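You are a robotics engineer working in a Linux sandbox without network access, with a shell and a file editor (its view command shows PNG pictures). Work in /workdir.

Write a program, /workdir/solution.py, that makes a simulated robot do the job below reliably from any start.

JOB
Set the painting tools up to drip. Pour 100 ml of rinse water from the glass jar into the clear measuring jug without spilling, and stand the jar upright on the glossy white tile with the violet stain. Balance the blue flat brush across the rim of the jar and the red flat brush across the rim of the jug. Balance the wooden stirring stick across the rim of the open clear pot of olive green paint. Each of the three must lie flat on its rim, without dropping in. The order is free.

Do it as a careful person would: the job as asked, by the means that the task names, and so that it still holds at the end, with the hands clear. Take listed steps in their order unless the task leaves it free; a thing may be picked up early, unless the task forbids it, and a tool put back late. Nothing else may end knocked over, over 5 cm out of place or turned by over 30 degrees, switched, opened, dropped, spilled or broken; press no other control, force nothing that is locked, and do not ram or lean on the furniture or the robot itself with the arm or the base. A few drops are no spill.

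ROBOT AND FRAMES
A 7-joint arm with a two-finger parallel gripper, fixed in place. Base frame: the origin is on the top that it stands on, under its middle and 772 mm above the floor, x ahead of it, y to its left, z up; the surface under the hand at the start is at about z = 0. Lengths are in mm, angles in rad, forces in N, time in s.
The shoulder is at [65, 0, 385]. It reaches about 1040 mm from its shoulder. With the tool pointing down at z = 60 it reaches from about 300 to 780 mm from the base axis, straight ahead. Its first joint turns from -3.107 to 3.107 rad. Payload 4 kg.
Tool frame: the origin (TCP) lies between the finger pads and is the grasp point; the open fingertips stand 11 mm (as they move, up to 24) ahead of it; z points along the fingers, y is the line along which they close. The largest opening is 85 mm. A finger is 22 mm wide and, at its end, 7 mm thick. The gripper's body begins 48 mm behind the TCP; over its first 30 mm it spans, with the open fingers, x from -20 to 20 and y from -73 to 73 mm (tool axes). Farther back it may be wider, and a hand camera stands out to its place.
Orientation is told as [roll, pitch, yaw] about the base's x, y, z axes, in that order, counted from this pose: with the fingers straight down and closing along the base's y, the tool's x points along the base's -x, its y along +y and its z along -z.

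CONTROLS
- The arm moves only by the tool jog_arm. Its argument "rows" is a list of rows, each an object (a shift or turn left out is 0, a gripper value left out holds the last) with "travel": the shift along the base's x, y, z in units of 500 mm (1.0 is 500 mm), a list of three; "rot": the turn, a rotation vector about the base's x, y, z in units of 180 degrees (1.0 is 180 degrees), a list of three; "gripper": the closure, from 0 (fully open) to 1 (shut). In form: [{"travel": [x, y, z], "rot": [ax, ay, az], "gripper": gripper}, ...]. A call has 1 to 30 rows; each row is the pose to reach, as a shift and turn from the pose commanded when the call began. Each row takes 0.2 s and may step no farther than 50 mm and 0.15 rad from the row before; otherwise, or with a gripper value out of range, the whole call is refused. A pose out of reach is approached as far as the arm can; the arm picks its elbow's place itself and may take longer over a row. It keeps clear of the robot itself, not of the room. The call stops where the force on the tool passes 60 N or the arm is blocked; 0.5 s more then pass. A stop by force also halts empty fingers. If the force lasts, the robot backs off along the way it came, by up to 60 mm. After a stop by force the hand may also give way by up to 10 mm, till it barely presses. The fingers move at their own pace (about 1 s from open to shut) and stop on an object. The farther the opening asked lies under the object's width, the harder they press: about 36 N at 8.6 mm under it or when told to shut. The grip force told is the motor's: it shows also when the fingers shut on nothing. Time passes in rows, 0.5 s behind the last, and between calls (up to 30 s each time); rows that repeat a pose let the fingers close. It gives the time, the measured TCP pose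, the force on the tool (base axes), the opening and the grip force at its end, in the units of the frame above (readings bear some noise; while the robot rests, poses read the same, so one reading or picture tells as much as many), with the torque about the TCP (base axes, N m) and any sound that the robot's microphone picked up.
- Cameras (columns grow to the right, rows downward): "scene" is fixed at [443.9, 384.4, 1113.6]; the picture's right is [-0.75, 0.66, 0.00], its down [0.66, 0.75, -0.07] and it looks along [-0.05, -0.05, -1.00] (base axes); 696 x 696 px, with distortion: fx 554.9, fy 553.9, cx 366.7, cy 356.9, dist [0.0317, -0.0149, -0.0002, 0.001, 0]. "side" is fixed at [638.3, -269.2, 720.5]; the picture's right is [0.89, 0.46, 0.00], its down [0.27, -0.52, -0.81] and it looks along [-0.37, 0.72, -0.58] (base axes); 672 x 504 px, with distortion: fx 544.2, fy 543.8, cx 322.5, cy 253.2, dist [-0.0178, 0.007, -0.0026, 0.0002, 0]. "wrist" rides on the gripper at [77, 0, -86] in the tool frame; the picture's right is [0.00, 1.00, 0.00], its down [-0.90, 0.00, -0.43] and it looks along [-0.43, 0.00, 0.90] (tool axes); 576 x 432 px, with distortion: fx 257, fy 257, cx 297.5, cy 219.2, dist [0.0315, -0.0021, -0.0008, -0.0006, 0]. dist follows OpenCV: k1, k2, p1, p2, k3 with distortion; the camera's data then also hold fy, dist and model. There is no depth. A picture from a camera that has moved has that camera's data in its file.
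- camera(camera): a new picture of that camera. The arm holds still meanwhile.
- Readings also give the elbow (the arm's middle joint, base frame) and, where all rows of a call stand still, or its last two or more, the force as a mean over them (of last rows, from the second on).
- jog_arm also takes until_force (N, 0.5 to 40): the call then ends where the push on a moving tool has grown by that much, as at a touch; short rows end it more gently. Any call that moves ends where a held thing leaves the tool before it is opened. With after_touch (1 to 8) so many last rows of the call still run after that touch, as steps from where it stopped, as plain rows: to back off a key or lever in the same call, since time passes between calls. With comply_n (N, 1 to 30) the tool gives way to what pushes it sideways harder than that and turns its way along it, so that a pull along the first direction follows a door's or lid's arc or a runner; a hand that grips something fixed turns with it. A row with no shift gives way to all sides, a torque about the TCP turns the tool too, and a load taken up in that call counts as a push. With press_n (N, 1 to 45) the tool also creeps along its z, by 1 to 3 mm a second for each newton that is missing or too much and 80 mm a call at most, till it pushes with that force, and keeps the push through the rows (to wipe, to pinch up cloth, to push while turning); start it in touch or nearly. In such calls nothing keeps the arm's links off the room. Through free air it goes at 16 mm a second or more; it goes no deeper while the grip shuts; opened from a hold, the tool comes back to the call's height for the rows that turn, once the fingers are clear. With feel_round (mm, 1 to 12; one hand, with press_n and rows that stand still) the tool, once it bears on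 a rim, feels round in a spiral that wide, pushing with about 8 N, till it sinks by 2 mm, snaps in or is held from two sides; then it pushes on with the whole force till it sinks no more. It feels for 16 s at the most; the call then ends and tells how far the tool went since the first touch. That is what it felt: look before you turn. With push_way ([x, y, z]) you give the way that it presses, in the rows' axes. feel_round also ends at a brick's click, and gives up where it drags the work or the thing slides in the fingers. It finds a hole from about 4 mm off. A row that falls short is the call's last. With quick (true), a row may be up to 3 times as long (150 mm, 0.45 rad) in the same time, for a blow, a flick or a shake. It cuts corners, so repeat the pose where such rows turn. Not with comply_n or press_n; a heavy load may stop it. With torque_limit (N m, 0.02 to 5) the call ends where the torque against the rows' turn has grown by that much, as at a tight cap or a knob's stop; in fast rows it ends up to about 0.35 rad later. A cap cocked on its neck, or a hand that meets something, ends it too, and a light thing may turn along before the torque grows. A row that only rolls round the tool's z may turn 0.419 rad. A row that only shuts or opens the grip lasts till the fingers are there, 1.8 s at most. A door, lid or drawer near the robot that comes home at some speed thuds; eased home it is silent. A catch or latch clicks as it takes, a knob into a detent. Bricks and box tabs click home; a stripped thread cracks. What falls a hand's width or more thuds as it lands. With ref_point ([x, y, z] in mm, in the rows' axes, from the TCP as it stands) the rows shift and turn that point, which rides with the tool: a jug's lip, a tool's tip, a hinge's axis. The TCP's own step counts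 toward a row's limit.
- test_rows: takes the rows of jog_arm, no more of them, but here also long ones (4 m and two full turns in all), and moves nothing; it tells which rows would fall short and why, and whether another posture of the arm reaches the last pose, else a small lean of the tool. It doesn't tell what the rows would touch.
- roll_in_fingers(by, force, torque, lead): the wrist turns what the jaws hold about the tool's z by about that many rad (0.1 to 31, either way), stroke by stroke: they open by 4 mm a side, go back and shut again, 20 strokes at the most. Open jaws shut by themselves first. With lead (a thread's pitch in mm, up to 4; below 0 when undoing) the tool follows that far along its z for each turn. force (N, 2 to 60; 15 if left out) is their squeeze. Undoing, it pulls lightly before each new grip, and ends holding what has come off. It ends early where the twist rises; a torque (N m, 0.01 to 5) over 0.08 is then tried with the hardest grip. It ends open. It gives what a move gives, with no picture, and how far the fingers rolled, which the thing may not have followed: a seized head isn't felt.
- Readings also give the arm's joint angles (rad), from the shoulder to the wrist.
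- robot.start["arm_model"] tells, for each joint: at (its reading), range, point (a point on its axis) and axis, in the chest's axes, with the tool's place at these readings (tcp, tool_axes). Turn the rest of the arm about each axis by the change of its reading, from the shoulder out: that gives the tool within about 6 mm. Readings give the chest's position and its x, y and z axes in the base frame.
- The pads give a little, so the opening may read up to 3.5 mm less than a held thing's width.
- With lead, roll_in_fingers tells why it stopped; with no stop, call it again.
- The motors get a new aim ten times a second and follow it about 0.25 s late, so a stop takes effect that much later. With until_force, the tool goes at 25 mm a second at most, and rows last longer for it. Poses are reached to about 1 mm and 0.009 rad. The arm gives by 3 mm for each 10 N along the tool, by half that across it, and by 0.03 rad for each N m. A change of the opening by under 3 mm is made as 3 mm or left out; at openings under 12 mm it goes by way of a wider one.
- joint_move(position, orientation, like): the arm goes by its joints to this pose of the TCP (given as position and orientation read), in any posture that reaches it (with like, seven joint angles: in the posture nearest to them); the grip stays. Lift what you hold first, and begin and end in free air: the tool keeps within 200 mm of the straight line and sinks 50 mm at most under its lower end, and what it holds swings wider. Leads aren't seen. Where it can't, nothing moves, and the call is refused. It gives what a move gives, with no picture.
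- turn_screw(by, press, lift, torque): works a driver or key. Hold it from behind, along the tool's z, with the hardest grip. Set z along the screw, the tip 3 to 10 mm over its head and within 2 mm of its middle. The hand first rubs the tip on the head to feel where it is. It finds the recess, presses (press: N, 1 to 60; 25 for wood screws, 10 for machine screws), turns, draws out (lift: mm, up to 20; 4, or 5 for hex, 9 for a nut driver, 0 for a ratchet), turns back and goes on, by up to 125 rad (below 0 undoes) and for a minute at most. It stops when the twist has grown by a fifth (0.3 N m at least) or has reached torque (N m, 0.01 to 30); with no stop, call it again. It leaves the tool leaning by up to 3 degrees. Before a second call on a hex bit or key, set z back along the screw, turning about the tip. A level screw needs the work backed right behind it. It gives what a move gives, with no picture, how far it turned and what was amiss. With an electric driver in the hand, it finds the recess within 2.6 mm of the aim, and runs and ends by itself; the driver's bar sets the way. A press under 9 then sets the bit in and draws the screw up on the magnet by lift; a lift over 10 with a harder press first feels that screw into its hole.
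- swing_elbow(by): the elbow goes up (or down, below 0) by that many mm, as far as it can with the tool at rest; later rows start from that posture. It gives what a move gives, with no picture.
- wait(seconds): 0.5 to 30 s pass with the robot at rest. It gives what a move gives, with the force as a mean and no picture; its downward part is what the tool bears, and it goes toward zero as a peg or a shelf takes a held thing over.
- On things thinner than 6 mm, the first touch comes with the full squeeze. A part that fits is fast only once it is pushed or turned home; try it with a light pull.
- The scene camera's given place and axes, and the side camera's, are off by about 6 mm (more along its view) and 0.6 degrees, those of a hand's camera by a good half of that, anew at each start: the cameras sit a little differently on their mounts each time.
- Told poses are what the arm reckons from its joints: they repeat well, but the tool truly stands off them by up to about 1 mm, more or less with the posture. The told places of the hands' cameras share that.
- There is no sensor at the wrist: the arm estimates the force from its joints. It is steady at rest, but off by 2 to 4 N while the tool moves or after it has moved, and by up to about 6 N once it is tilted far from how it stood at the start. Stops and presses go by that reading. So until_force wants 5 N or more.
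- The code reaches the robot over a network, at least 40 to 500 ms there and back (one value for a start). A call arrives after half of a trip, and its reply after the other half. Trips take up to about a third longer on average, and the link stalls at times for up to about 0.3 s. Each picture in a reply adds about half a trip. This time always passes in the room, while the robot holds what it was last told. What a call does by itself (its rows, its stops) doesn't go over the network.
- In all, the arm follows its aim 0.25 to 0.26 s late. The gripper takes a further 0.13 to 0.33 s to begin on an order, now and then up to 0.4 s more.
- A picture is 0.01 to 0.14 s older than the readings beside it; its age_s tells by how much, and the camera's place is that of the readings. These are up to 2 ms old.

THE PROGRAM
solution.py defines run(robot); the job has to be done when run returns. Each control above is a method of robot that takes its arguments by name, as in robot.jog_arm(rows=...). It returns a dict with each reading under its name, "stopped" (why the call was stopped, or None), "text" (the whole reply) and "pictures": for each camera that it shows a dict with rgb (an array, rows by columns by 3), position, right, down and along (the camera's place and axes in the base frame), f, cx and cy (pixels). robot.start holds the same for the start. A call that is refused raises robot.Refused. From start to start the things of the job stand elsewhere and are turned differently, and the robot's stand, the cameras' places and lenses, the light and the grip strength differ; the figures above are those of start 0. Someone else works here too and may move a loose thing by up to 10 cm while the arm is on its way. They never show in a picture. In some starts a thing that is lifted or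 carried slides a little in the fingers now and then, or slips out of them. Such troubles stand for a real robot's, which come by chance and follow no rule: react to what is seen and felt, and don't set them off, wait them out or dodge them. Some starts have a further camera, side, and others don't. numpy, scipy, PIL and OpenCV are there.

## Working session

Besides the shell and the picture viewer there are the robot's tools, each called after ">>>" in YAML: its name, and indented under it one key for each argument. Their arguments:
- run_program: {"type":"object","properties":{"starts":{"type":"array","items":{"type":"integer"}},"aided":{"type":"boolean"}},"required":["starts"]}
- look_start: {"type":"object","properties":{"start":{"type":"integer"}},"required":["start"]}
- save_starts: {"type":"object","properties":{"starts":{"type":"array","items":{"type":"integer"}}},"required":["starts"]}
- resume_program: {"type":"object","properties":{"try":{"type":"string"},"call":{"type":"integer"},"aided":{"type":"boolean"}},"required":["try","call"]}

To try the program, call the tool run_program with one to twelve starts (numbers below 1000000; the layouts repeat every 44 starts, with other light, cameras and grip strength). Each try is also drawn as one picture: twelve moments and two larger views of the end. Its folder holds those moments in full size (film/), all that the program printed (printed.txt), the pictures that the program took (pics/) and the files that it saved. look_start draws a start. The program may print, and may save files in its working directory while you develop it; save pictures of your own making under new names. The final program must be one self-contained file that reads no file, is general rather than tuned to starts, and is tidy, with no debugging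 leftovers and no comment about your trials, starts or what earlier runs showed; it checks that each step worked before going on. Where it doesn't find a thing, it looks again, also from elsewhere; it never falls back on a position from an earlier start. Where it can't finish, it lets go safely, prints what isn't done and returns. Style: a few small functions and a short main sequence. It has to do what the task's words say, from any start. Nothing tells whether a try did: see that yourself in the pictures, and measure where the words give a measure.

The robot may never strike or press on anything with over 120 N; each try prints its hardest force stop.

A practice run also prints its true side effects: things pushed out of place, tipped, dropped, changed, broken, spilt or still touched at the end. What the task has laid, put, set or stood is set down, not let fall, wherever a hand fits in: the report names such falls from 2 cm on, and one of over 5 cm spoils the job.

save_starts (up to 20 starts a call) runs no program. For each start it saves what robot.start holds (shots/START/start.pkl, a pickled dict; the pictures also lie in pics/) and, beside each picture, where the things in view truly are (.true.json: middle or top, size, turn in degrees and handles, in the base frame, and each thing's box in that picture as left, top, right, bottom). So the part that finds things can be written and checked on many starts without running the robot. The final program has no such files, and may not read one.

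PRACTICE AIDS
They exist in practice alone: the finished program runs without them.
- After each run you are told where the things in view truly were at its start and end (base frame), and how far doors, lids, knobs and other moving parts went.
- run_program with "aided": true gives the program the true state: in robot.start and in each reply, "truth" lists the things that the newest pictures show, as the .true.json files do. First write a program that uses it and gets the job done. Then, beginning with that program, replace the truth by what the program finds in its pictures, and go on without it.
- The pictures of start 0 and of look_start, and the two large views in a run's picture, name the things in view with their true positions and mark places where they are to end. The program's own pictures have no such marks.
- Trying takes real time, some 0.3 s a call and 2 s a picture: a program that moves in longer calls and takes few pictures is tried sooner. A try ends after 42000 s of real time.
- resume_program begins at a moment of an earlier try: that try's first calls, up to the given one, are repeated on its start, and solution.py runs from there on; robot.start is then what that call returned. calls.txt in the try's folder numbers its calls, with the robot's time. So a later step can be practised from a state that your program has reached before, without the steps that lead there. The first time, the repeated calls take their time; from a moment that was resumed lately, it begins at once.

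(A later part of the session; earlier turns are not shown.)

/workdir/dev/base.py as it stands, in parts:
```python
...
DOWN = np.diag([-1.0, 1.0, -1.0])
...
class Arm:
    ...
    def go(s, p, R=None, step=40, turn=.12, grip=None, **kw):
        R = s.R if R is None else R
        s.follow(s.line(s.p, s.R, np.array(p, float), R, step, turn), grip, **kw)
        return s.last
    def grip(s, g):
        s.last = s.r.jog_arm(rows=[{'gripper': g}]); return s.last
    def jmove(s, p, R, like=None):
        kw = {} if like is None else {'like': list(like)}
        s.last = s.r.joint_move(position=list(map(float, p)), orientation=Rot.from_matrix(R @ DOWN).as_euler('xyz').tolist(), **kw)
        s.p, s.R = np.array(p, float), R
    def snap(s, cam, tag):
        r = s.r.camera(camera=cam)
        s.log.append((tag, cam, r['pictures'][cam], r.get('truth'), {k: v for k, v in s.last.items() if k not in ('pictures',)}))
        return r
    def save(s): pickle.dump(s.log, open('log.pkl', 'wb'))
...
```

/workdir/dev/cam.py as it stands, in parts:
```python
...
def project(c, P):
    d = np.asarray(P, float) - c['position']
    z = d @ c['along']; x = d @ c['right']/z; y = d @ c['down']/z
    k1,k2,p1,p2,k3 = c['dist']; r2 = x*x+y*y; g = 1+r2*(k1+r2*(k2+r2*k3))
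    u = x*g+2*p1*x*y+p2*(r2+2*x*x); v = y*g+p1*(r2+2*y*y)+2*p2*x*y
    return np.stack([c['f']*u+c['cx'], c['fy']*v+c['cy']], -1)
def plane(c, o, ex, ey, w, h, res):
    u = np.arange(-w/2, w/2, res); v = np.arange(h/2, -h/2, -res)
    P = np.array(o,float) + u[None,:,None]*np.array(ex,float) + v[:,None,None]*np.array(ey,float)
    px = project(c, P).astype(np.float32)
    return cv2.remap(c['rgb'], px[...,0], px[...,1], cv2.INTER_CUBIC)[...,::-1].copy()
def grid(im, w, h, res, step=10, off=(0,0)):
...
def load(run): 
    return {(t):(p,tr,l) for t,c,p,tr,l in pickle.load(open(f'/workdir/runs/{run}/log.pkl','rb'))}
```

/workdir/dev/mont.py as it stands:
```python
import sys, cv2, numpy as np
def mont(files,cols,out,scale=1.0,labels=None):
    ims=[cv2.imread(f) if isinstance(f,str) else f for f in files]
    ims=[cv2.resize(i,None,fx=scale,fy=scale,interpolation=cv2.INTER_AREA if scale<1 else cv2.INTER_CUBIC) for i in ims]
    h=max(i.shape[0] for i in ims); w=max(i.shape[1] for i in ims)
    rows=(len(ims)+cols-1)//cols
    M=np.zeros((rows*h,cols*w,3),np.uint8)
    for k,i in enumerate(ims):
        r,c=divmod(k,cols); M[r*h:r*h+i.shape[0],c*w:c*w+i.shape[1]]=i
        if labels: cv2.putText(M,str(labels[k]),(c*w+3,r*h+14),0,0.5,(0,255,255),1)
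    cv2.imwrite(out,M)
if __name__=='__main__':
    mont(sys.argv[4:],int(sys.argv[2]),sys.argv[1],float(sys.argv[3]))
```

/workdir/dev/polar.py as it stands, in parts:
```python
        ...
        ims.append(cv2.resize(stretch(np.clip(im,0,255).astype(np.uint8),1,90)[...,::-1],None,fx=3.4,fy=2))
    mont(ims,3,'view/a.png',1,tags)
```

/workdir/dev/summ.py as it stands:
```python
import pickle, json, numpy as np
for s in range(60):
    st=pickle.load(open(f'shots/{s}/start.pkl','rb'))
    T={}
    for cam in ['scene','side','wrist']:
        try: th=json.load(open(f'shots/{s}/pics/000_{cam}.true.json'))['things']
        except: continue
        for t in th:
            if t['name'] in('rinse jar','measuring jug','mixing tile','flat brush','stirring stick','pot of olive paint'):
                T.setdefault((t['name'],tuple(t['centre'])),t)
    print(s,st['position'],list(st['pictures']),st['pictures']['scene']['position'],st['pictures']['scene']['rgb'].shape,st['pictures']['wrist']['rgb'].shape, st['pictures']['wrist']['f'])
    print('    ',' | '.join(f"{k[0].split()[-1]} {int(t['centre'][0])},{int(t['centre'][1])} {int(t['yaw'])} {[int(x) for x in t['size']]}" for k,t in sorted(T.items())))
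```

View /workdir/start0/pics/000_scene.png

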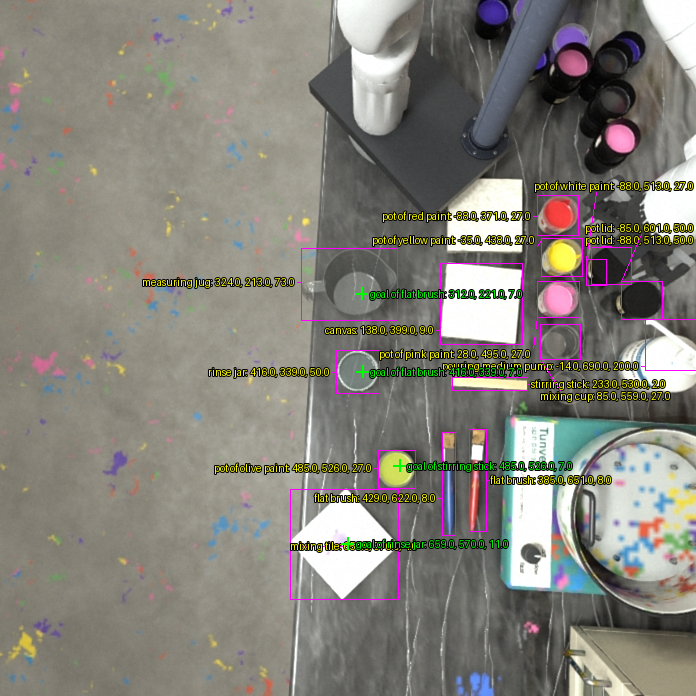

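View /workdir/start0/pics/000_side.png

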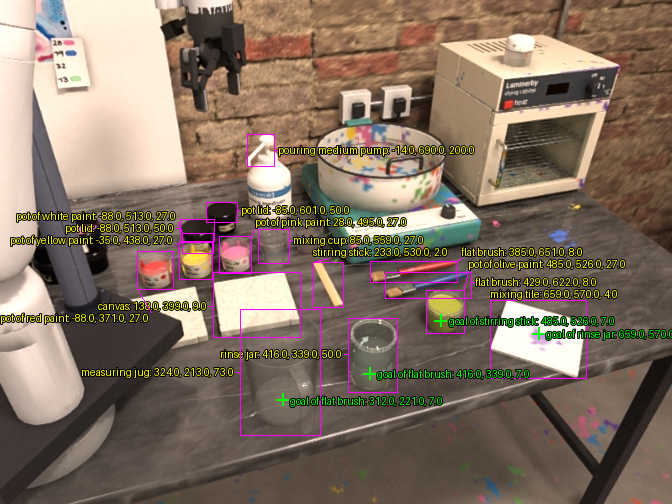

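```bash
cd /workdir; python dev/summ.py | head -88 | cut -c1-330; cat shots/0/pics/000_scene.true.json | head -c 3500
```

```text
0 [59.4, 455.7, 397.8] ['scene', 'wrist', 'side'] [ 443.9  384.4 1113.6] (696, 696, 3) (432, 576, 3) 257.0
     brush 385,651 -137 [194, 24, 17] | brush 429,622 -132 [194, 24, 17] | jug 324,213 -36 [173, 120, 145] | tile 659,570 91 [150, 150, 8] | paint 485,526 -134 [68, 68, 54] | jar 416,339 -91 [80, 80, 100] | stick 233,530 135 [150, 18, 3]
1 [347.7, 342.1, 435.0] ['scene', 'wrist', 'side'] [ 606.8  167.7 1176.2] (696, 696, 3) (432, 576, 3) 257.0
     brush 314,262 48 [194, 24, 17] | brush 357,233 43 [194, 24, 17] | jug 562,804 86 [173, 120, 145] | tile 95,286 -140 [150, 150, 8] | paint 322,591 133 [68, 68, 54] | jar 406,470 -85 [80, 80, 100] | stick 509,354 -45 [150, 18, 3]
2 [327.8, 330.3, 434.4] ['scene', 'wrist', 'side'] [ 321.3  589.  1060.7] (696, 696, 3) (432, 576, 3) 257.0
     brush 420,687 -137 [194, 24, 17] | brush 464,657 -132 [194, 24, 17] | jug 382,311 25 [173, 120, 145] | tile 628,566 -50 [150, 150, 8] | paint 441,535 132 [68, 68, 54] | jar 533,450 118 [80, 80, 100] | stick 269,566 135 [150, 18, 3]
3 [44.1, 457.8, 388.6] ['scene', 'wrist', 'side'] [ 299.7  297.1 1029.2] (696, 696, 3) (432, 576, 3) 257.0
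     brush 385,651 -137 [194, 24, 17] | brush 429,622 -132 [194, 24, 17] | jug 362,295 49 [173, 120, 145] | tile 600,484 16 [150, 150, 8] | paint 341,474 -81 [68, 68, 54] | jar 460,403 45 [80, 80, 100] | stick 223,552 -67 [150, 18, 3]
4 [49.0, 457.5, 399.5] ['scene', 'wrist', 'side'] [ 549.2  440.7 1069.6] (696, 696, 3) (432, 576, 3) 257.0
     brush 421,616 -137 [194, 24, 17] | brush 464,587 -132 [194, 24, 17] | jug 322,136 -168 [173, 120, 145] | tile 579,525 -28 [150, 150, 8] | paint 391,378 -155 [68, 68, 54] | jar 497,319 125 [80, 80, 100] | stick 269,495 135 [150, 18, 3]
5 [467.0, 278.0, 404.6] ['scene', 'wrist', 'side'] [ 239.4  401.2 1108. ] (696, 696, 3) (432, 576, 3) 257.0
     brush 421,687 -137 [194, 24, 17] | brush 464,657 -132 [194, 24, 17] | jug 282,251 89 [173, 120, 145] | tile 630,575 -11 [150, 150, 8] | paint 352,448 -142 [68, 68, 54] | jar 524,388 142 [80, 80, 100] | stick 274,593 -37 [150, 18, 3]
6 [133.1, 443.7, 406.6] ['scene', 'wrist', 'side'] [ 270.9  196.1 1168.6] (696, 696, 3) (432, 576, 3) 257.0
     brush 350,616 -137 [194, 24, 17] | brush 393,587 -132 [194, 24, 17] | jug 229,193 49 [173, 120, 145] | tile 733,619 75 [150, 150, 8] | paint 522,435 54 [68, 68, 54] | jar 406,308 -89 [80, 80, 100] | stick 172,473 150 [150, 18, 3]
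7 [270.5, 372.1, 446.0] ['scene', 'wrist', 'side'] [ 596.3  431.5 1138.6] (696, 696, 3) (432, 576, 3) 257.0
     brush 314,191 48 [194, 24, 17] | brush 357,162 43 [194, 24, 17] | jug 622,680 30 [173, 120, 145] | tile 146,323 -154 [150, 150, 8] | paint 375,453 -35 [68, 68, 54] | jar 416,602 151 [80, 80, 100] | stick 509,283 -45 [150, 18, 3]
8 [81.8, 452.3, 429.8] ['scene', 'wrist', 'side'] [ 312.6  600.7 1117.4] (696, 696, 3) (432, 576, 3) 257.0
     brush 314,191 48 [194, 24, 17] | brush 357,162 43 [194, 24, 17] | jug 612,672 57 [173, 120, 145] | tile 155,302 153 [150, 150, 8] | paint 531,535 126 [68, 68, 54] | jar 238,470 48 [80, 80, 100] | stick 509,283 -45 [150, 18, 3]
9 [141.4, 433.2, 424.7] ['scene', 'wrist', 'side'] [ 440.   454.3 1073. ] (696, 696, 3) (432, 576, 3) 257.0
     brush 421,687 -137 [194, 24, 17] | brush 464,657 -132 [194, 24, 17] | jug 348,245 -111 [173, 120, 145] | tile 632,528 -26 [150, 150, 8] | paint 378,469 -44 [68, 68, 54] | jar 468,428 48 [80, 80, 100] | stick 269,566 135 [150, 18, 3]
10 [372.3, 265.8, 452.6] ['scene', 'wrist', 'side'] [ 230.9  473.3 1213.5] (696, 696, 3) (432, 576, 3) 257.0
     brush 385,651 -137 [194, 24, 17] | brush 429,622 -132 [194, 24, 17] | jug 228,141 -69 [173, 120, 145] | tile 708,634 55 [150, 150, 8] | paint 405,477 39 [68, 68, 54] | jar 555,525 29 [80, 80, 100] | stick 265,510 -134 [150, 18, 3]
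11 [458.6, 106.3, 463.3] ['scene', 'wrist', 'side'] [ 130.7  246.4 1072.8] (696, 696, 3) (432, 576, 3) 257.0
     brush 421,616 -137 [194, 24, 17] | brush 464,587 -132 [194, 24, 17] | jug 394,195 -42 [173, 120, 145] | tile 682,531 -117 [150, 150, 8] | paint 371,402 115 [68, 68, 54] | jar 523,297 148 [80, 80, 100] | stick 298,477 -163 [150, 18, 3]
12 [457.7, 48.0, 467.9] ['scene', 'wrist', 'side'] [ 657.7  703.3 1143.5] (696, 696, 3) (432, 576, 3) 257.0
     brush 421,687 -137 [194, 24, 17] | brush 464,657 -132 [194, 24, 17] | jug 294,239 -107 [173, 120, 145] | tile 683,703 -60 [150, 150, 8] | paint 371,428 153 [68, 68, 54] | jar 565,473 -114 [80, 80, 100] | stick 313,559 137 [150, 18, 3]
13 [453.3, 76.3, 448.6] ['scene', 'wrist', 'side'] [ 666.5  112.9 1202.6] (696, 696, 3) (432, 576, 3) 257.0
     brush 421,687 -137 [194, 24, 17] | brush 464,657 -132 [194, 24, 17] | jug 265,177 23 [173, 120, 145] | tile 686,739 -164 [150, 150, 8] | paint 552,489 -110 [68, 68, 54] | jar 497,378 -101 [80, 80, 100] | stick 358,482 -33 [150, 18, 3]
14 [102.8, 448.8, 444.0] ['scene', 'wrist', 'side'] [ 687.6  455.3 1129.8] (696, 696, 3) (432, 576, 3) 257.0
     brush 421,687 -137 [194, 24, 17] | brush 464,657 -132 [194, 24, 17] | jug 335,272 164 [173, 120, 145] | tile 750,642 101 [150, 150, 8] | paint 286,529 -96 [68, 68, 54] | jar 504,384 110 [80, 80, 100] | stick 498,560 79 [150, 18, 3]
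15 [188.0, 419.8, 386.1] ['scene', 'wrist', 'side'] [ 514.2  622.4 1081.4] (696, 696, 3) (432, 576, 3) 257.0
     brush 421,687 -137 [194, 24, 17] | brush 464,657 -132 [194, 24, 17] | jug 226,217 130 [173, 120, 145] | tile 635,560 -111 [150, 150, 8] | paint 403,438 116 [68, 68, 54] | jar 536,385 -34 [80, 80, 100] | stick 296,568 -58 [150, 18, 3]
16 [253.3, 383.6, 423.2] ['scene', 'wrist', 'side'] [ 475.4  213.9 1126.5] (696, 696, 3) (432, 576, 3) 257.0
     brush 456,651 -137 [194, 24, 17] | brush 499,622 -132 [194, 24, 17] | jug 296,100 60 [173, 120, 145] | tile 672,483 -38 [150, 150, 8] | paint 466,322 -92 [68, 68, 54] | jar 537,410 141 [80, 80, 100] | stick 304,530 135 [150, 18, 3]
17 [174.2, 395.0, 462.8] ['scene', 'wrist', 'side'] [ 385.7  153.  1162.7] (696, 696, 3) (432, 576, 3) 257.0
     brush 456,651 -137 [194, 24, 17] | brush 499,622 -132 [194, 24, 17] | jug 270,183 36 [173, 120, 145] | tile 685,554 -180 [150, 150, 8] | paint 470,486 119 [68, 68, 54] | jar 467,328 35 [80, 80, 100] | stick 304,530 135 [150, 18, 3]
18 [304.5, 333.9, 408.7] ['scene', 'wrist', 'side'] [ 104.7  526.8 1149.8] (696, 696, 3) (432, 576, 3) 257.0
     brush 420,687 -137 [194, 24, 17] | brush 464,657 -132 [194, 24, 17] | jug 236,148 -4 [173, 120, 145] | tile 632,660 -142 [150, 150, 8] | paint 394,493 22 [68, 68, 54] | jar 565,477 164 [80, 80, 100] | stick 269,566 135 [150, 18, 3]
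19 [414.4, 351.6, 429.3] ['scene', 'wrist', 'side'] [ 523.4  272.8 1528.5] (696, 696, 3) (432, 576, 3) 257.0
     brush 456,651 -137 [194, 24, 17] | brush 499,622 -132 [194, 24, 17] | jug 301,102 23 [173, 120, 145] | tile 690,580 5 [150, 150, 8] | paint 447,467 119 [68, 68, 54] | jar 541,374 98 [80, 80, 100] | stick 287,544 -27 [150, 18, 3]
20 [482.2, 250.5, 419.5] ['scene', 'wrist', 'side'] [ 396.   -91.2 1161.3] (696, 696, 3) (432, 576, 3) 257.0
     brush 407,-37 3 [194, 24, 17] | brush 417,-88 -2 [194, 24, 17] | jug 969,121 -172 [173, 120, 145] | tile 281,119 21 [150, 150, 8] | paint 541,40 -179 [68, 68, 54] | jar 671,199 -159 [80, 80, 100] | stick 732,56 165 [150, 18, 3]
21 [431.2, 157.1, 470.1] ['scene', 'wrist', 'side'] [ 685.5  596.9 1166. ] (696, 696, 3) (432, 576, 3) 257.0
     brush 456,651 -137 [194, 24, 17] | brush 499,622 -132 [194, 24, 17] | jug 282,106 -153 [173, 120, 145] | tile 714,632 -161 [150, 150, 8] | paint 409,467 -50 [68, 68, 54] | jar 504,344 149 [80, 80, 100] | stick 304,530 135 [150, 18, 3]
22 [432.7, 156.9, 454.8] ['scene', 'wrist', 'side'] [ 293.6  348.2 1127.1] (696, 696, 3) (432, 576, 3) 257.0
     brush 456,651 -137 [194, 24, 17] | brush 499,622 -132 [194, 24, 17] | jug 419,283 -146 [173, 120, 145] | tile 815,642 114 [150, 150, 8] | paint 410,491 139 [68, 68, 54] | jar 615,464 -151 [80, 80, 100] | stick 304,530 135 [150, 18, 3]
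23 [522.1, -66.1, 415.8] ['scene', 'wrist', 'side'] [  34.9 -430.2 1121.5] (696, 696, 3) (432, 576, 3) 257.0
     brush 622,-499 138 [194, 24, 17] | brush 651,-455 133 [194, 24, 17] | jug 91,-241 35 [173, 120, 145] | tile 514,-718 136 [150, 150, 8] | paint 423,-404 -152 [68, 68, 54] | jar 369,-503 -156 [80, 80, 100] | stick 530,-304 45 [150, 18, 3]
24 [375.3, 266.1, 462.2] ['scene', 'wrist', 'side'] [ 424.1  675.  1201.3] (696, 696, 3) (432, 576, 3) 257.0
     brush 421,616 -137 [194, 24, 17] | brush 464,587 -132 [194, 24, 17] | jug 314,135 -2 [173, 120, 145] | tile 743,662 152 [150, 150, 8] | paint 380,433 119 [68, 68, 54] | jar 495,325 -38 [80, 80, 100] | stick 269,495 135 [150, 18, 3]
25 [455.6, 62.6, 417.7] ['scene', 'wrist', 'side'] [ 352.1  385.1 1123.3] (696, 696, 3) (432, 576, 3) 257.0
     brush 456,651 -137 [194, 24, 17] | brush 499,622 -132 [194, 24, 17] | jug 316,185 -178 [173, 120, 145] | tile 651,561 -115 [150, 150, 8] | paint 470,424 40 [68, 68, 54] | jar 542,341 177 [80, 80, 100] | stick 367,508 157 [150, 18, 3]
26 [400.3, -227.3, 477.0] ['scene', 'wrist', 'side'] [ -24.4 -516.3 1119.9] (696, 696, 3) (432, 576, 3) 257.0
     brush 622,-499 138 [194, 24, 17] | brush 651,-455 133 [194, 24, 17] | jug 117,-244 -58 [173, 120, 145] | tile 501,-683 -48 [150, 150, 8] | paint 475,-495 -58 [68, 68, 54] | jar 299,-517 -116 [80, 80, 100] | stick 498,-336 34 [150, 18, 3]
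27 [266.6, 374.6, 432.3] ['scene', 'wrist', 'side'] [ 792.1  432.  1139.7] (696, 696, 3) (432, 576, 3) 257.0
     brush 421,687 -137 [194, 24, 17] | brush 464,657 -132 [194, 24, 17] | jug 247,171 -157 [173, 120, 145] | tile 731,685 72 [150, 150, 8] | paint 400,491 -58 [68, 68, 54] | jar 480,426 126 [80, 80, 100] | stick 376,389 133 [150, 18, 3]
28 [38.7, 374.3, 465.2] ['scene', 'wrist', 'side'] [ 500.8  676.2 1150.6] (696, 696, 3) (432, 576, 3) 257.0
     brush 421,687 -137 [194, 24, 17] | brush 464,657 -132 [194, 24, 17] | jug 295,245 -4 [173, 120, 145] | tile 669,657 -66 [150, 150, 8] | paint 393,509 142 [68, 68, 54] | jar 435,388 -83 [80, 80, 100] | stick 255,539 131 [150, 18, 3]
29 [106.7, 446.5, 386.4] ['scene', 'wrist', 'side'] [ 384.7   36.7 1117.8] (696, 696, 3) (432, 576, 3) 257.0
     brush 421,616 -137 [194, 24, 17] | brush 464,587 -132 [194, 24, 17] | jug 302,152 126 [173, 120, 145] | tile 768,639 -56 [150, 150, 8] | paint 430,298 58 [68, 68, 54] | jar 641,526 -50 [80, 80, 100] | stick 288,479 -64 [150, 18, 3]
30 [333.1, 367.6, 386.3] ['scene', 'wrist', 'side'] [ 507.7  218.2 1057.1] (696, 696, 3) (432, 576, 3) 257.0
     brush 420,687 -137 [194, 24, 17] | brush 464,657 -132 [194, 24, 17] | jug 273,236 74 [173, 120, 145] | tile 619,520 116 [150, 150, 8] | paint 385,456 39 [68, 68, 54] | jar 454,376 -7 [80, 80, 100] | stick 269,566 135 [150, 18, 3]
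31 [19.9, 375.7, 475.8] ['scene', 'wrist', 'side'] [ 471.7  552.4 1226.3] (696, 696, 3) (432, 576, 3) 257.0
     brush 420,687 -137 [194, 24, 17] | brush 464,657 -132 [194, 24, 17] | jug 317,199 -39 [173, 120, 145] | tile 753,694 33 [150, 150, 8] | paint 393,417 -166 [68, 68, 54] | jar 464,314 48 [80, 80, 100] | stick 322,540 104 [150, 18, 3]
32 [81.2, 425.8, 466.8] ['scene', 'wrist', 'side'] [ 173.7  121.3 1164.6] (696, 696, 3) (432, 576, 3) 257.0
     brush 420,687 -137 [194, 24, 17] | brush 464,657 -132 [194, 24, 17] | jug 272,160 -55 [173, 120, 145] | tile 729,647 102 [150, 150, 8] | paint 374,415 -153 [68, 68, 54] | jar 453,289 -9 [80, 80, 100] | stick 269,566 135 [150, 18, 3]
33 [176.9, 424.4, 413.1] ['scene', 'wrist', 'side'] [ 216.7  599.6 1034.8] (696, 696, 3) (432, 576, 3) 257.0
     brush 385,651 -137 [194, 24, 17] | brush 429,622 -132 [194, 24, 17] | jug 395,293 -39 [173, 120, 145] | tile 649,587 -45 [150, 150, 8] | paint 449,493 -131 [68, 68, 54] | jar 489,399 -49 [80, 80, 100] | stick 233,530 135 [150, 18, 3]
34 [22.7, 417.8, 473.8] ['scene', 'wrist', 'side'] [  65.2  543.  1164.1] (696, 696, 3) (432, 576, 3) 257.0
     brush 456,651 -137 [194, 24, 17] | brush 499,622 -132 [194, 24, 17] | jug 294,248 53 [173, 120, 145] | tile 810,626 140 [150, 150, 8] | paint 403,444 -83 [68, 68, 54] | jar 552,342 107 [80, 80, 100] | stick 395,350 -47 [150, 18, 3]
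35 [387.6, -247.2, 463.6] ['scene', 'wrist', 'side'] [  48.9 -651.9 1214.2] (696, 696, 3) (432, 576, 3) 257.0
     brush 12,-417 -92 [194, 24, 17] | brush 63,-407 -87 [194, 24, 17] | jug 226,-927 177 [173, 120, 145] | tile 226,-176 -170 [150, 150, 8] | paint 309,-666 58 [68, 68, 54] | jar 195,-380 -44 [80, 80, 100] | stick -16,-622 -163 [150, 18, 3]
36 [444.1, 313.4, 402.3] ['scene', 'wrist', 'side'] [ 376.6  733.1 1177.2] (696, 696, 3) (432, 576, 3) 257.0
     brush 421,687 -137 [194, 24, 17] | brush 464,657 -132 [194, 24, 17] | jug 294,191 -129 [173, 120, 145] | tile 704,754 -8 [150, 150, 8] | paint 383,483 129 [68, 68, 54] | jar 491,359 -9 [80, 80, 100] | stick 269,566 135 [150, 18, 3]
37 [460.1, -15.6, 409.9] ['scene', 'wrist', 'side'] [ 736.9  164.2 1051.6] (696, 696, 3) (432, 576, 3) 257.0
     brush 456,651 -137 [194, 24, 17] | brush 499,622 -132 [194, 24, 17] | jug 352,221 101 [173, 120, 145] | tile 716,573 -63 [150, 150, 8] | paint 390,411 -154 [68, 68, 54] | jar 550,372 88 [80, 80, 100] | stick 304,530 135 [150, 18, 3]
38 [90.3, 364.7, 438.8] ['scene', 'wrist', 'side'] [ 394.   283.3 1478.7] (696, 696, 3) (432, 576, 3) 257.0
     brush 456,651 -137 [194, 24, 17] | brush 499,622 -132 [194, 24, 17] | jug 240,186 -128 [173, 120, 145] | tile 644,500 -126 [150, 150, 8] | paint 461,471 -139 [68, 68, 54] | jar 536,318 -122 [80, 80, 100] | stick 304,530 135 [150, 18, 3]
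39 [159.3, 428.6, 389.3] ['scene', 'wrist', 'side'] [ 199.7  543.5 1160.7] (696, 696, 3) (432, 576, 3) 257.0
     brush 421,687 -137 [194, 24, 17] | brush 464,657 -132 [194, 24, 17] | jug 254,271 45 [173, 120, 145] | tile 685,723 -60 [150, 150, 8] | paint 430,506 -140 [68, 68, 54] | jar 577,443 113 [80, 80, 100] | stick 248,543 113 [150, 18, 3]
40 [114.1, 358.6, 442.3] ['scene', 'wrist', 'side'] [ 241.8  402.5 1095.7] (696, 696, 3) (432, 576, 3) 257.0
     brush 385,651 -137 [194, 24, 17] | brush 429,622 -132 [194, 24, 17] | jug 314,242 -84 [173, 120, 145] | tile 571,567 71 [150, 150, 8] | paint 489,324 114 [68, 68, 54] | jar 399,477 42 [80, 80, 100] | stick 233,530 135 [150, 18, 3]
41 [97.6, 363.5, 460.7] ['scene', 'wrist', 'side'] [ 483.4  224.  1166.6] (696, 696, 3) (432, 576, 3) 257.0
     brush 456,651 -137 [194, 24, 17] | brush 499,622 -132 [194, 24, 17] | jug 252,112 -177 [173, 120, 145] | tile 675,494 179 [150, 150, 8] | paint 339,256 -79 [68, 68, 54] | jar 452,347 104 [80, 80, 100] | stick 304,530 135 [150, 18, 3]
42 [525.2, 138.6, 427.7] ['scene', 'wrist', 'side'] [ 220.9  412.1 1105.6] (696, 696, 3) (432, 576, 3) 257.0
     brush 421,687 -137 [194, 24, 17] | brush 464,657 -132 [194, 24, 17] | jug 369,260 50 [173, 120, 145] | tile 723,599 33 [150, 150, 8] | paint 392,501 -61 [68, 68, 54] | jar 473,388 -141 [80, 80, 100] | stick 269,566 135 [150, 18, 3]
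43 [440.3, 129.8, 486.5] ['scene', 'wrist', 'side'] [ 465.2  -33.7 1153.6] (696, 696, 3) (432, 576, 3) 257.0
     brush 783,188 178 [194, 24, 17] | brush 793,137 -177 [194, 24, 17] | jug 372,-33 -74 [173, 120, 145] | tile 802,7 -86 [150, 150, 8] | paint 585,134 -125 [68, 68, 54] | jar 568,-70 152 [80, 80, 100] | stick 627,28 5 [150, 18, 3]
{"time_s": 0.0, "things": [{"name": "rinse jar", "centre": [416.0, 339.0, 50.0], "size": [80.0, 80.0, 100.0], "yaw": -91.0, "tilt": 0, "foot_top_z": [0.0, 100.0], "box": [336, 350, 379, 393]}, {"name": "measuring jug", "centre": [324.0, 213.0, 73.0], "size": [173.0, 120.0, 145.0], "yaw": -36.0, "tilt": 0, "foot_top_z": [0.0, 145.0], "handles": [[388.0, 165.0, 80.0]], "box": [301, 248, 397, 320]}, {"name": "mixing tile", "centre": [659.0, 570.0, 4.0], "size": [150.0, 150.0, 8.0], "yaw": 91.0, "tilt": 0, "foot_top_z": [0.0, 8.0], "box": [290, 489, 398, 599]}, {"name": "flat brush", "centre": [429.0, 622.0, 8.0], "size": [194.0, 24.0, 17.0], "yaw": -132.0, "tilt": 9, "foot_top_z": [-4.0, 20.0], "box": [442, 432, 455, 535]}, {"name": "stirring stick", "centre": [233.0, 530.0, 2.0], "size": [150.0, 18.0, 3.0], "yaw": 135.0, "tilt": 0, "foot_top_z": [0.0, 3.0], "box": [452, 377, 527, 390]}, {"name": "pot of olive paint", "centre": [485.0, 526.0, 27.0], "size": [68.0, 68.0, 54.0], "yaw": -134.0, "tilt": 0, "foot_top_z": [0.0, 54.0], "box": [378, 450, 415, 488]}, {"name": "flat brush", "centre": [385.0, 651.0, 8.0], "size": [194.0, 24.0, 17.0], "yaw": -137.0, "tilt": 9, "foot_top_z": [-4.0, 20.0], "box": [469, 429, 486, 531]}, {"name": "pouring medium pump", "centre": [-14.0, 690.0, 200.0], "handles": [[-18.0, 711.0, 210.0]], "moves": "slides", "axis": [0.0, 0.0, -1.0], "now": -0.0, "shut_open": [0.0, 13.0], "box": [645, 319, 717, 370]}, {"name":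 "pot of pink paint", "centre": [28.0, 495.0, 27.0], "size": [68.0, 68.0, 54.0], "yaw": 37.0, "tilt": 0, "foot_top_z": [0.0, 54.0], "box": [537, 281, 579, 317]}, {"name": "pot lid", "centre": [-88.0, 513.0, 50.0], "size": [74.0, 74.0, 13.0], "yaw": 45.0, "tilt": 0, "foot_top_z": [43.0, 56.0], "box": [591, 247, 631, 284]}, {"name": "pot of yellow paint", "centre": [-35.0, 438.0, 27.0], "size": [68.0, 68.0, 54.0], "yaw": 37.0, "tilt": 0, "foot_top_z": [0.0, 54.0], "box": [541, 238, 582, 276]}, {"name": "mixing cup", "centre": [85.0, 559.0, 27.0], "size": [64.0, 64.0, 54.0], "yaw": 45.0, "tilt": 0, "foot_top_z": [0.0, 54.0], "box": [540, 324, 580, 359]}, {"name": "canvas", "centre": [138.0, 399.0, 9.0], "size": [150.0, 150.0, 17.0], "yaw": 42.0, "tilt": 0, "foot_top_z": [0.0, 17.0], "box": [440, 263, 522, 344]}, {"name": "pot lid", "centre": [-85.0, 601.0, 50.0], "size": [74.0, 74.0, 13.0], "yaw": 55.0, "tilt": 0, "foot_top_z": [43.0, 56.0], "box": [621, 281, 662, 319]}, {"name": "pot of white paint", "centre": [-88.0, 513.0, 27.0], "size": [68.0, 68.0, 54.0], "yaw": 45.0, "tilt": 0, "foot_top_z": [0.0, 54.0], "box": [586, 259, 606, 285]}, {"name": "pot of red paint", "centre": [-88.0, 371.0, 27.0], "size": [68.0, 68.0, 54.0], "yaw": 37.0, "tilt": 0, "foot_top_z": [0.0, 54.0], "box": [537, 195, 578, 235]}]}
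```

```bash
cd /workdir; cat > dev/data.py <<'EOF'
import pickle, json, numpy as np, glob
def start(s):
    st=pickle.load(open(f'/workdir/shots/{s}/start.pkl','rb'))
    T={}
    for cam in ['scene','side','wrist']:
        try: th=json.load(open(f'/workdir/shots/{s}/pics/000_{cam}.true.json'))['things']
        except Exception: continue
        for t in th: T.setdefault((t['name'],tuple(t['centre'])),t)
    return st, things(T.values())
def things(ts):
    out={}; br=[]
    for t in ts:
        n=t['name']; c=np.array(t['centre'][:2],float)
        if 'yaw' not in t: continue
        y=np.radians(t['yaw'])
        if n=='rinse jar': out['jar']=(c,y)
        if n=='measuring jug': out['jug']=(c-14*np.array([np.cos(y),np.sin(y)]),y+np.pi)
        if n=='mixing tile': out['tile']=(c,y)
        if n=='stirring stick': out['stick']=(c,y)
        if n=='pot of olive paint': out['pot']=(c,y)
        if n=='flat brush': br.append((c,y))
    if len(br)==2:
        a,b=br
        # blue lies on the side of the table's front edge, where the jar is
        ref=out.get('jar',out.get('pot'))[0]; m=(a[1]+b[1])/2 if abs(a[1]-b[1])<1 else (a[1]+b[1])/2+np.pi
        n=np.array([-np.sin(m),np.cos(m)])
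        if abs((a[0]-ref)@n)>abs((b[0]-ref)@n): a,b=b,a
        out['blue'],out['red']=a,b
    return out
EOF
python - <<'EOF'
import sys; sys.path.insert(0,'dev')
from cam import *; from data import *
ims=[];L=[]
for s in [1,3,7,12,19,20,23,29,35,43,46,55]:
    st,T=start(s); c=st['pictures']['scene']; im=c['rgb'][...,::-1].copy()
    for k,(p,y) in T.items():
        u=project(c,[*p,0]); cv2.putText(im,k,tuple(int(x) for x in u),0,.5,(0,255,255),1)
    ims.append(cv2.resize(im,(500,500),interpolation=cv2.INTER_AREA));L.append(s)
mont(ims,4,'view/a.png',1,L)
for s in range(60):
    st,T=start(s); c=st['pictures']['scene']; out=[]
    for k,(p,y) in T.items():
        u=project(c,[*p,0])
        if min(u)<45 or max(u)>696-45: out.append((k,u.round()))
    if out or len(T)<7: print(s,out,len(T))
EOF
```

```text
(no output)
```

View /workdir/view/a.png

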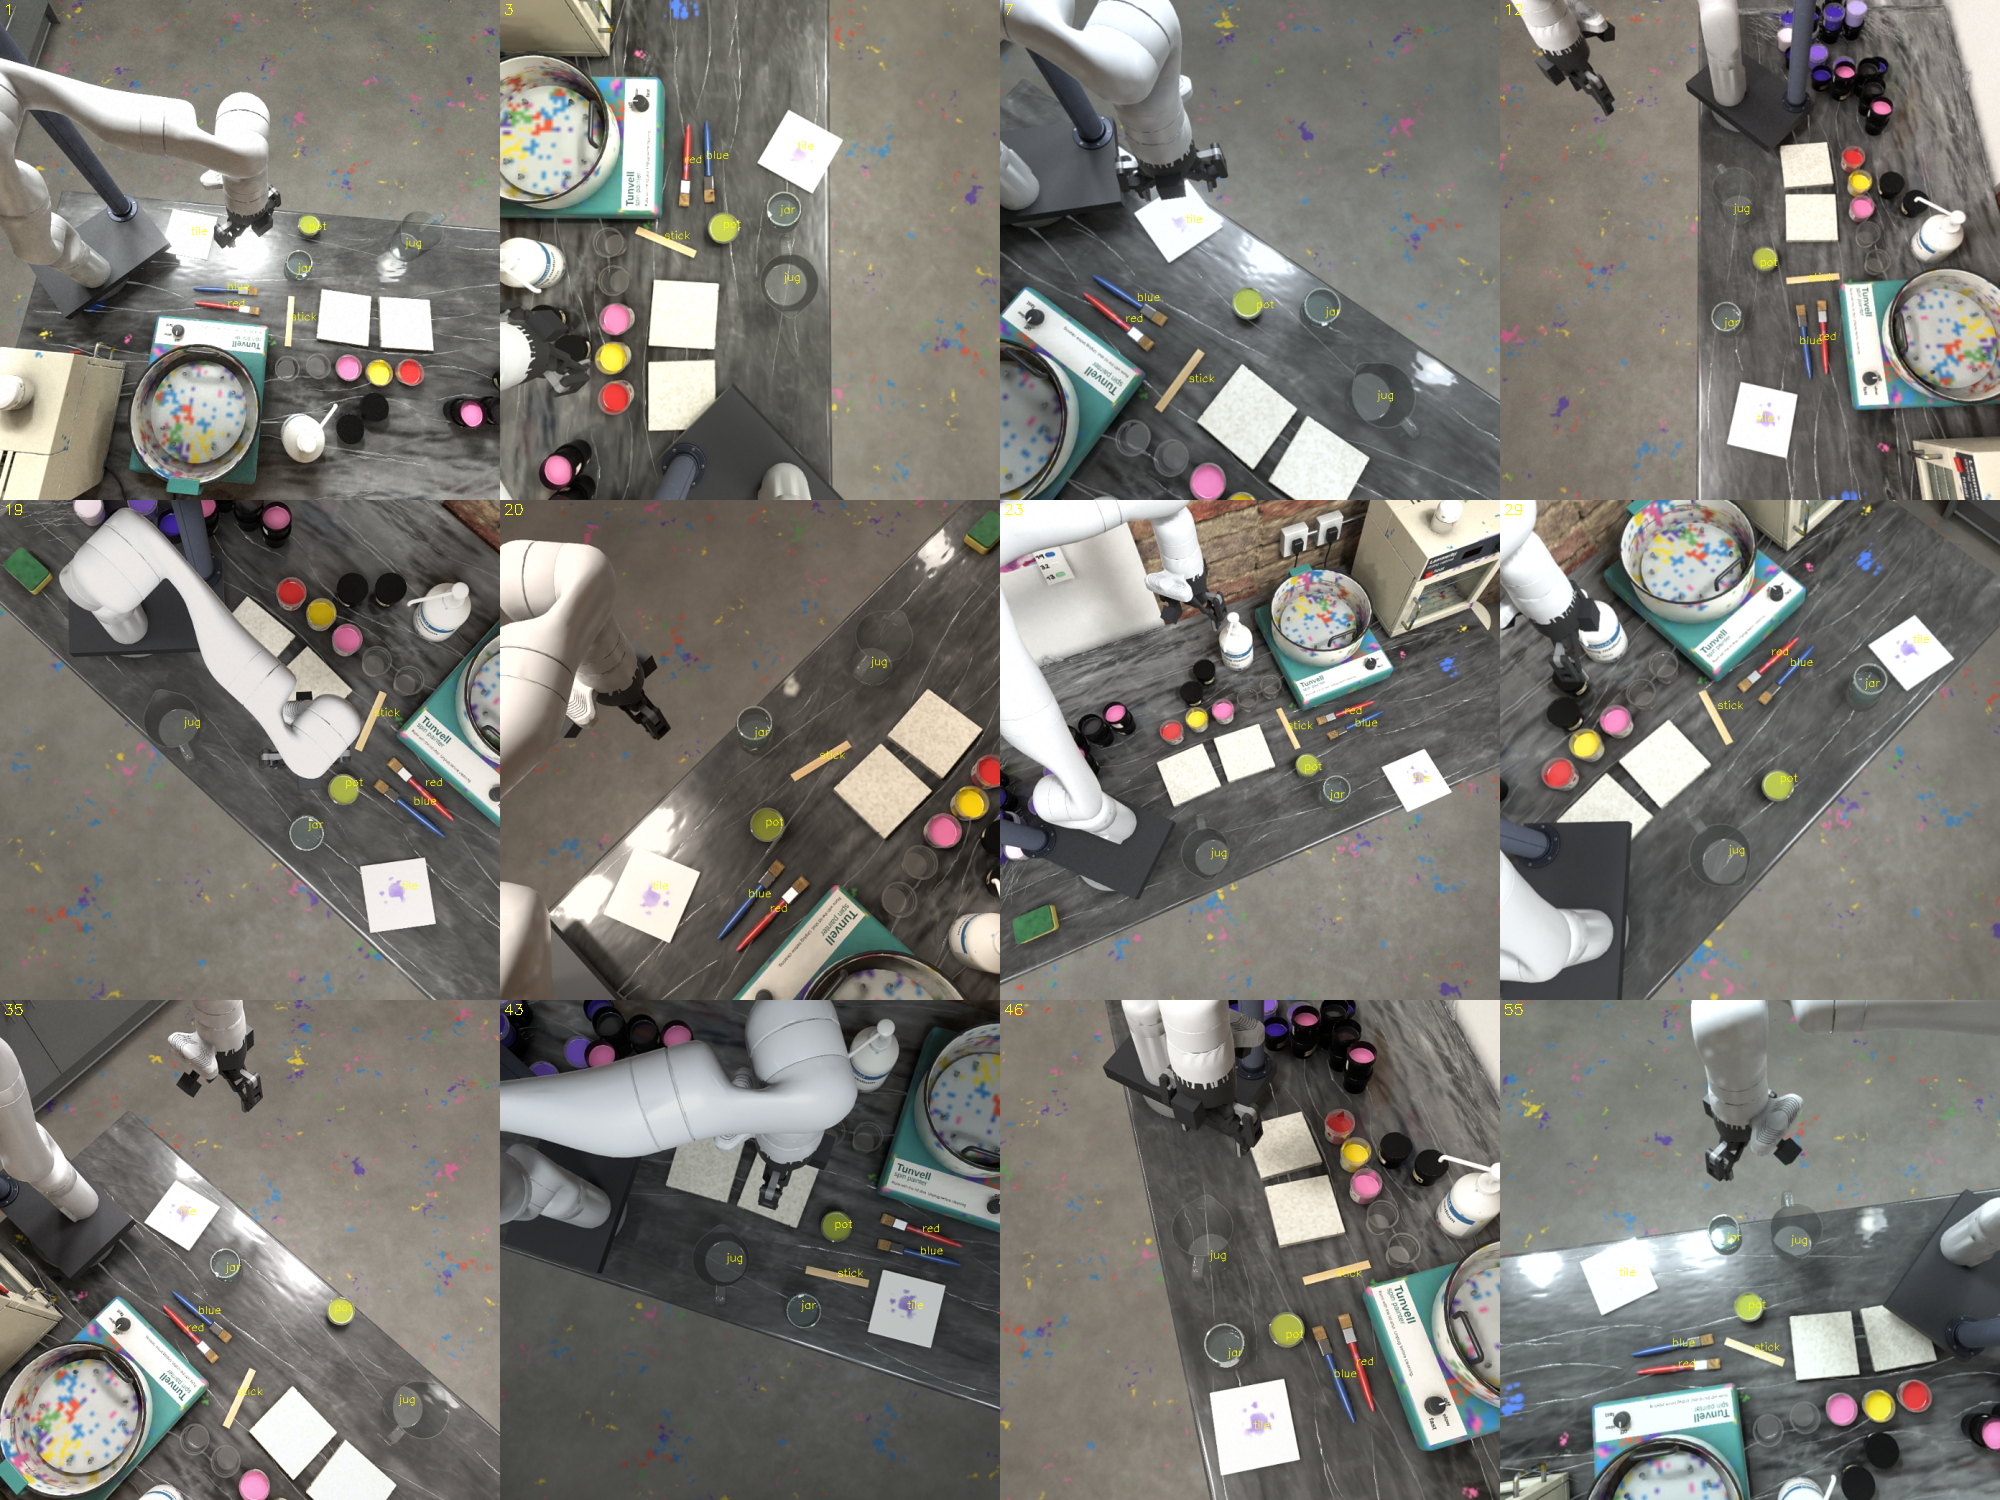

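```bash
cd /workdir; cp dev/base.py solution.py; cat >> solution.py <<'EOF'
def run(robot):
    a = Arm(robot); c = robot.start['pictures']['side']
    try:
        al = np.array(c['along']); rt = np.array(c['right']); dn = np.array(c['down'])
        centre = np.array(c['position']) + 420*al
        a.go([400, 300, 420])
        z = dn
        for tag, x, gs in [('xz', rt, [.6]), ('yz', -al, [0, .45, .6, .85]), ('yzb', al, [.6])]:
            R = np.column_stack([x, np.cross(z, x), z])
            try: a.jmove(centre + 70*z, R)
            except robot.Refused as e: print(tag, e); continue
            for g in gs:
                a.grip(g); a.last = robot.wait(seconds=.5); a.snap('side', f'{tag}{g}'); print(tag, g, a.last['finger_gap'])
                if tag == 'yz': a.snap('wrist', f'w{g}')
        print(robot.test_rows(rows=[{'travel': [0, 0, .05]}]))
        print(robot.test_rows(rows=[{'travel': [0, 0, .05]}, {'travel': [2, 0, .05]}]))
    finally:
        a.save()
EOF
```

```text
(no output)
```

>>> run_program:
  starts: [0]
  aided: true

```text
start 0: the program ran to its end; ended at 49 s after 28 calls; force stops 0; side effects: stir stick lies in olive pot, not on its rim; picture: runs/009_start0/film.png
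truly, at the start (base frame, mm): rinse jar middle [416.0, 339.0, 50.0], turned -91.0 degrees; measuring jug middle [324.0, 213.0, 73.0], turned -36.0 degrees; mixing tile middle [659.0, 570.0, 4.0], turned 91.0 degrees; flat brush middle [429.0, 622.0, 8.0], turned -132.0 degrees; stirring stick middle [233.0, 530.0, 2.0], turned 135.0 degrees; pot of olive paint middle [485.0, 526.0, 27.0], turned -134.0 degrees; flat brush middle [385.0, 651.0, 8.0], turned -137.0 degrees; pouring medium pump middle [-14.0, 690.0, 200.0], slid to -0.0 (shut 0.0, open 13.0); pot of pink paint middle [28.0, 495.0, 27.0], turned 37.0 degrees; pot lid middle [-88.0, 513.0, 50.0], turned 45.0 degrees; pot of yellow paint middle [-35.0, 438.0, 27.0], turned 37.0 degrees; mixing cup middle [85.0, 559.0, 27.0], turned 45.0 degrees; canvas middle [138.0, 399.0, 9.0], turned 42.0 degrees; pot lid middle [-85.0, 601.0, 50.0], turned 55.0 degrees; pot of white paint middle [-88.0, 513.0, 27.0], turned 45.0 degrees; pot of red paint middle [-88.0, 371.0, 27.0], turned 37.0 degrees
truly, at the end (base frame, mm): rinse jar middle [416.0, 339.0, 50.0], turned -91.0 degrees; measuring jug middle [324.0, 213.0, 73.0], turned -36.0 degrees; mixing tile middle [659.0, 570.0, 4.0], turned 91.0 degrees; flat brush middle [429.0, 622.0, 8.0], turned -132.0 degrees; stirring stick middle [233.0, 530.0, 2.0], turned 135.0 degrees; pot of olive paint middle [485.0, 526.0, 27.0], turned -134.0 degrees; flat brush middle [385.0, 651.0, 8.0], turned -137.0 degrees
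truly, parts that move: pouring medium pump slides from 0 (shut) to 13 (open) mm: -0 at the start, -0 to -0 on the way, -0 at the end
1
{'stopped': None, 'text': 'every row is in reach', 'every row is in reach': '', 'truth': [{'name': 'rinse jar', 'centre': [416.0, 339.0, 50.0], 'size': [80.0, 80.0, 100.0], 'yaw': -91.0, 'tilt': 0, 'foot_top_z': [0.0, 100.0]}, {'name': 'measuring jug', 'centre': [324.0, 213.0, 73.0], 'size': [173.0, 120.0, 145.0], 'yaw': -36.0, 'tilt': 0, 'foot_top_z': [0.0, 145.0], 'handles': [[388.0, 165.0, 80.0]]}, {'name': 'mixing tile', 'centre': [659.0, 570.0, 4.0], 'size': [150.0, 150.0, 8.0], 'yaw': 91.0, 'tilt': 0, 'foot_top_z': [0.0, 8.0]}, {'name': 'flat brush', 'centre': [429.0, 622.0, 8.0], 'size': [194.0, 24.0, 17.0], 'yaw': -132.0, 'tilt': 9, 'foot_top_z': [-4.0, 20.0]}, {'name': 'stirring stick', 'centre': [233.0, 530.0, 2.0], 'size': [150.0, 18.0, 3.0], 'yaw': 135.0, 'tilt': 0, 'foot_top_z': [0.0, 3.0]}, {'name': 'pot of olive paint', 'centre': [485.0, 526.0, 27.0], 'size': [68.0, 68.0, 54.0], 'yaw': -134.0, 'tilt': 0, 'foot_top_z': [0.0, 54.0]}, {'name': 'flat brush', 'centre': [385.0, 651.0, 8.0], 'size': [194.0, 24.0, 17.0], 'yaw': -137.0, 'tilt': 9, 'foot_top_z': [-4.0, 20.0]}], 'pictures': {}}
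{'stopped': None, 'text': 'would fall short: row 2 (row 2: joint 4 at its end (1 is at the shoulder); short by 710.0 mm and 0.0 rad; no clear posture reaches the last pose from here)', 'would fall short': 'row 2 (row 2: joint 4 at its end (1 is at the shoulder); short by 710.0 mm and 0.0 rad; no clear posture reaches the last pose from here)', 'truth': [{'name': 'rinse jar', 'centre': [416.0, 339.0, 50.0], 'size': [80.0, 80.0, 100.0], 'yaw': -91.0, 'tilt': 0, 'foot_top_z': [0.0, 100.0]}, {'name': 'measuring jug', 'centre': [324.0, 213.0, 73.0], 'size': [173.0, 120.0, 145.0], 'yaw': -36.0, 'tilt': 0, 'foot_top_z': [0.0, 145.0], 'handles': [[388.0, 165.0, 80.0]]}, {'name': 'mixing tile', 'centre': [659.0, 570.0, 4.0], 'size': [150.0, 150.0, 8.0], 'yaw': 91.0, 'tilt': 0, 'foot_top_z': [0.0, 8.0]}, {'name': 'flat brush', 'centre': [429.0, 622.0, 8.0], 'size': [194.0, 24.0, 17.0], 'yaw': -132.0, 'tilt': 9, 'foot_top_z': [-4.0, 20.0]}, {'name': 'stirring stick', 'centre': [233.0, 530.0, 2.0], 'size': [150.0, 18.0, 3.0], 'yaw': 135.0, 'tilt': 0, 'foot_top_z': [0.0, 3.0]}, {'name': 'pot of olive paint', 'centre': [485.0, 526.0, 27.0], 'size': [68.0, 68.0, 54.0], 'yaw': -134.0, 'tilt': 0, 'foot_top_z': [0.0, 54.0]}, {'name': 'flat brush', 'centre': [385.0, 651.0, 8.0], 'size': [194.0, 24.0, 17.0], 'yaw': -137.0, 'tilt': 9, 'foot_top_z': [-4.0, 20.0]}], 'pictures': {}}
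```

```bash
cd /workdir; python - <<'EOF'
import sys; sys.path.insert(0,'dev')
from cam import *; from base import *
L=load('009_start0'); print(list(L))
ims=[];lab=[]
for t,(c,tr,l) in L.items():
    if t[0]=='w' or t in('yz0.45','yzb0.6'): continue
    R=Rot.from_euler('xyz',l['orientation']).as_matrix()@DOWN; p=np.array(l['position'])
    ex=R[:,0] if t[:2]=='xz' else R[:,1]
    im=plane(c,p-70*R[:,2],ex,-R[:,2],240,260,.4)
    im=(255*(im/255)**.55).astype(np.uint8)
    ims.append(grid(im,240,260,.4,20,(0,70)));lab.append(t)
ims+= [L['w0'][0]['rgb'][...,::-1],L['w0.6'][0]['rgb'][...,::-1]];lab+=['w0','w.6']
mont(ims,3,'view/a.png',1,lab)
EOF
```

```text
['xz0.6', 'yz0', 'w0', 'yz0.45', 'w0.45', 'yz0.6', 'w0.6', 'yz0.85', 'w0.85', 'yzb0.6']
```

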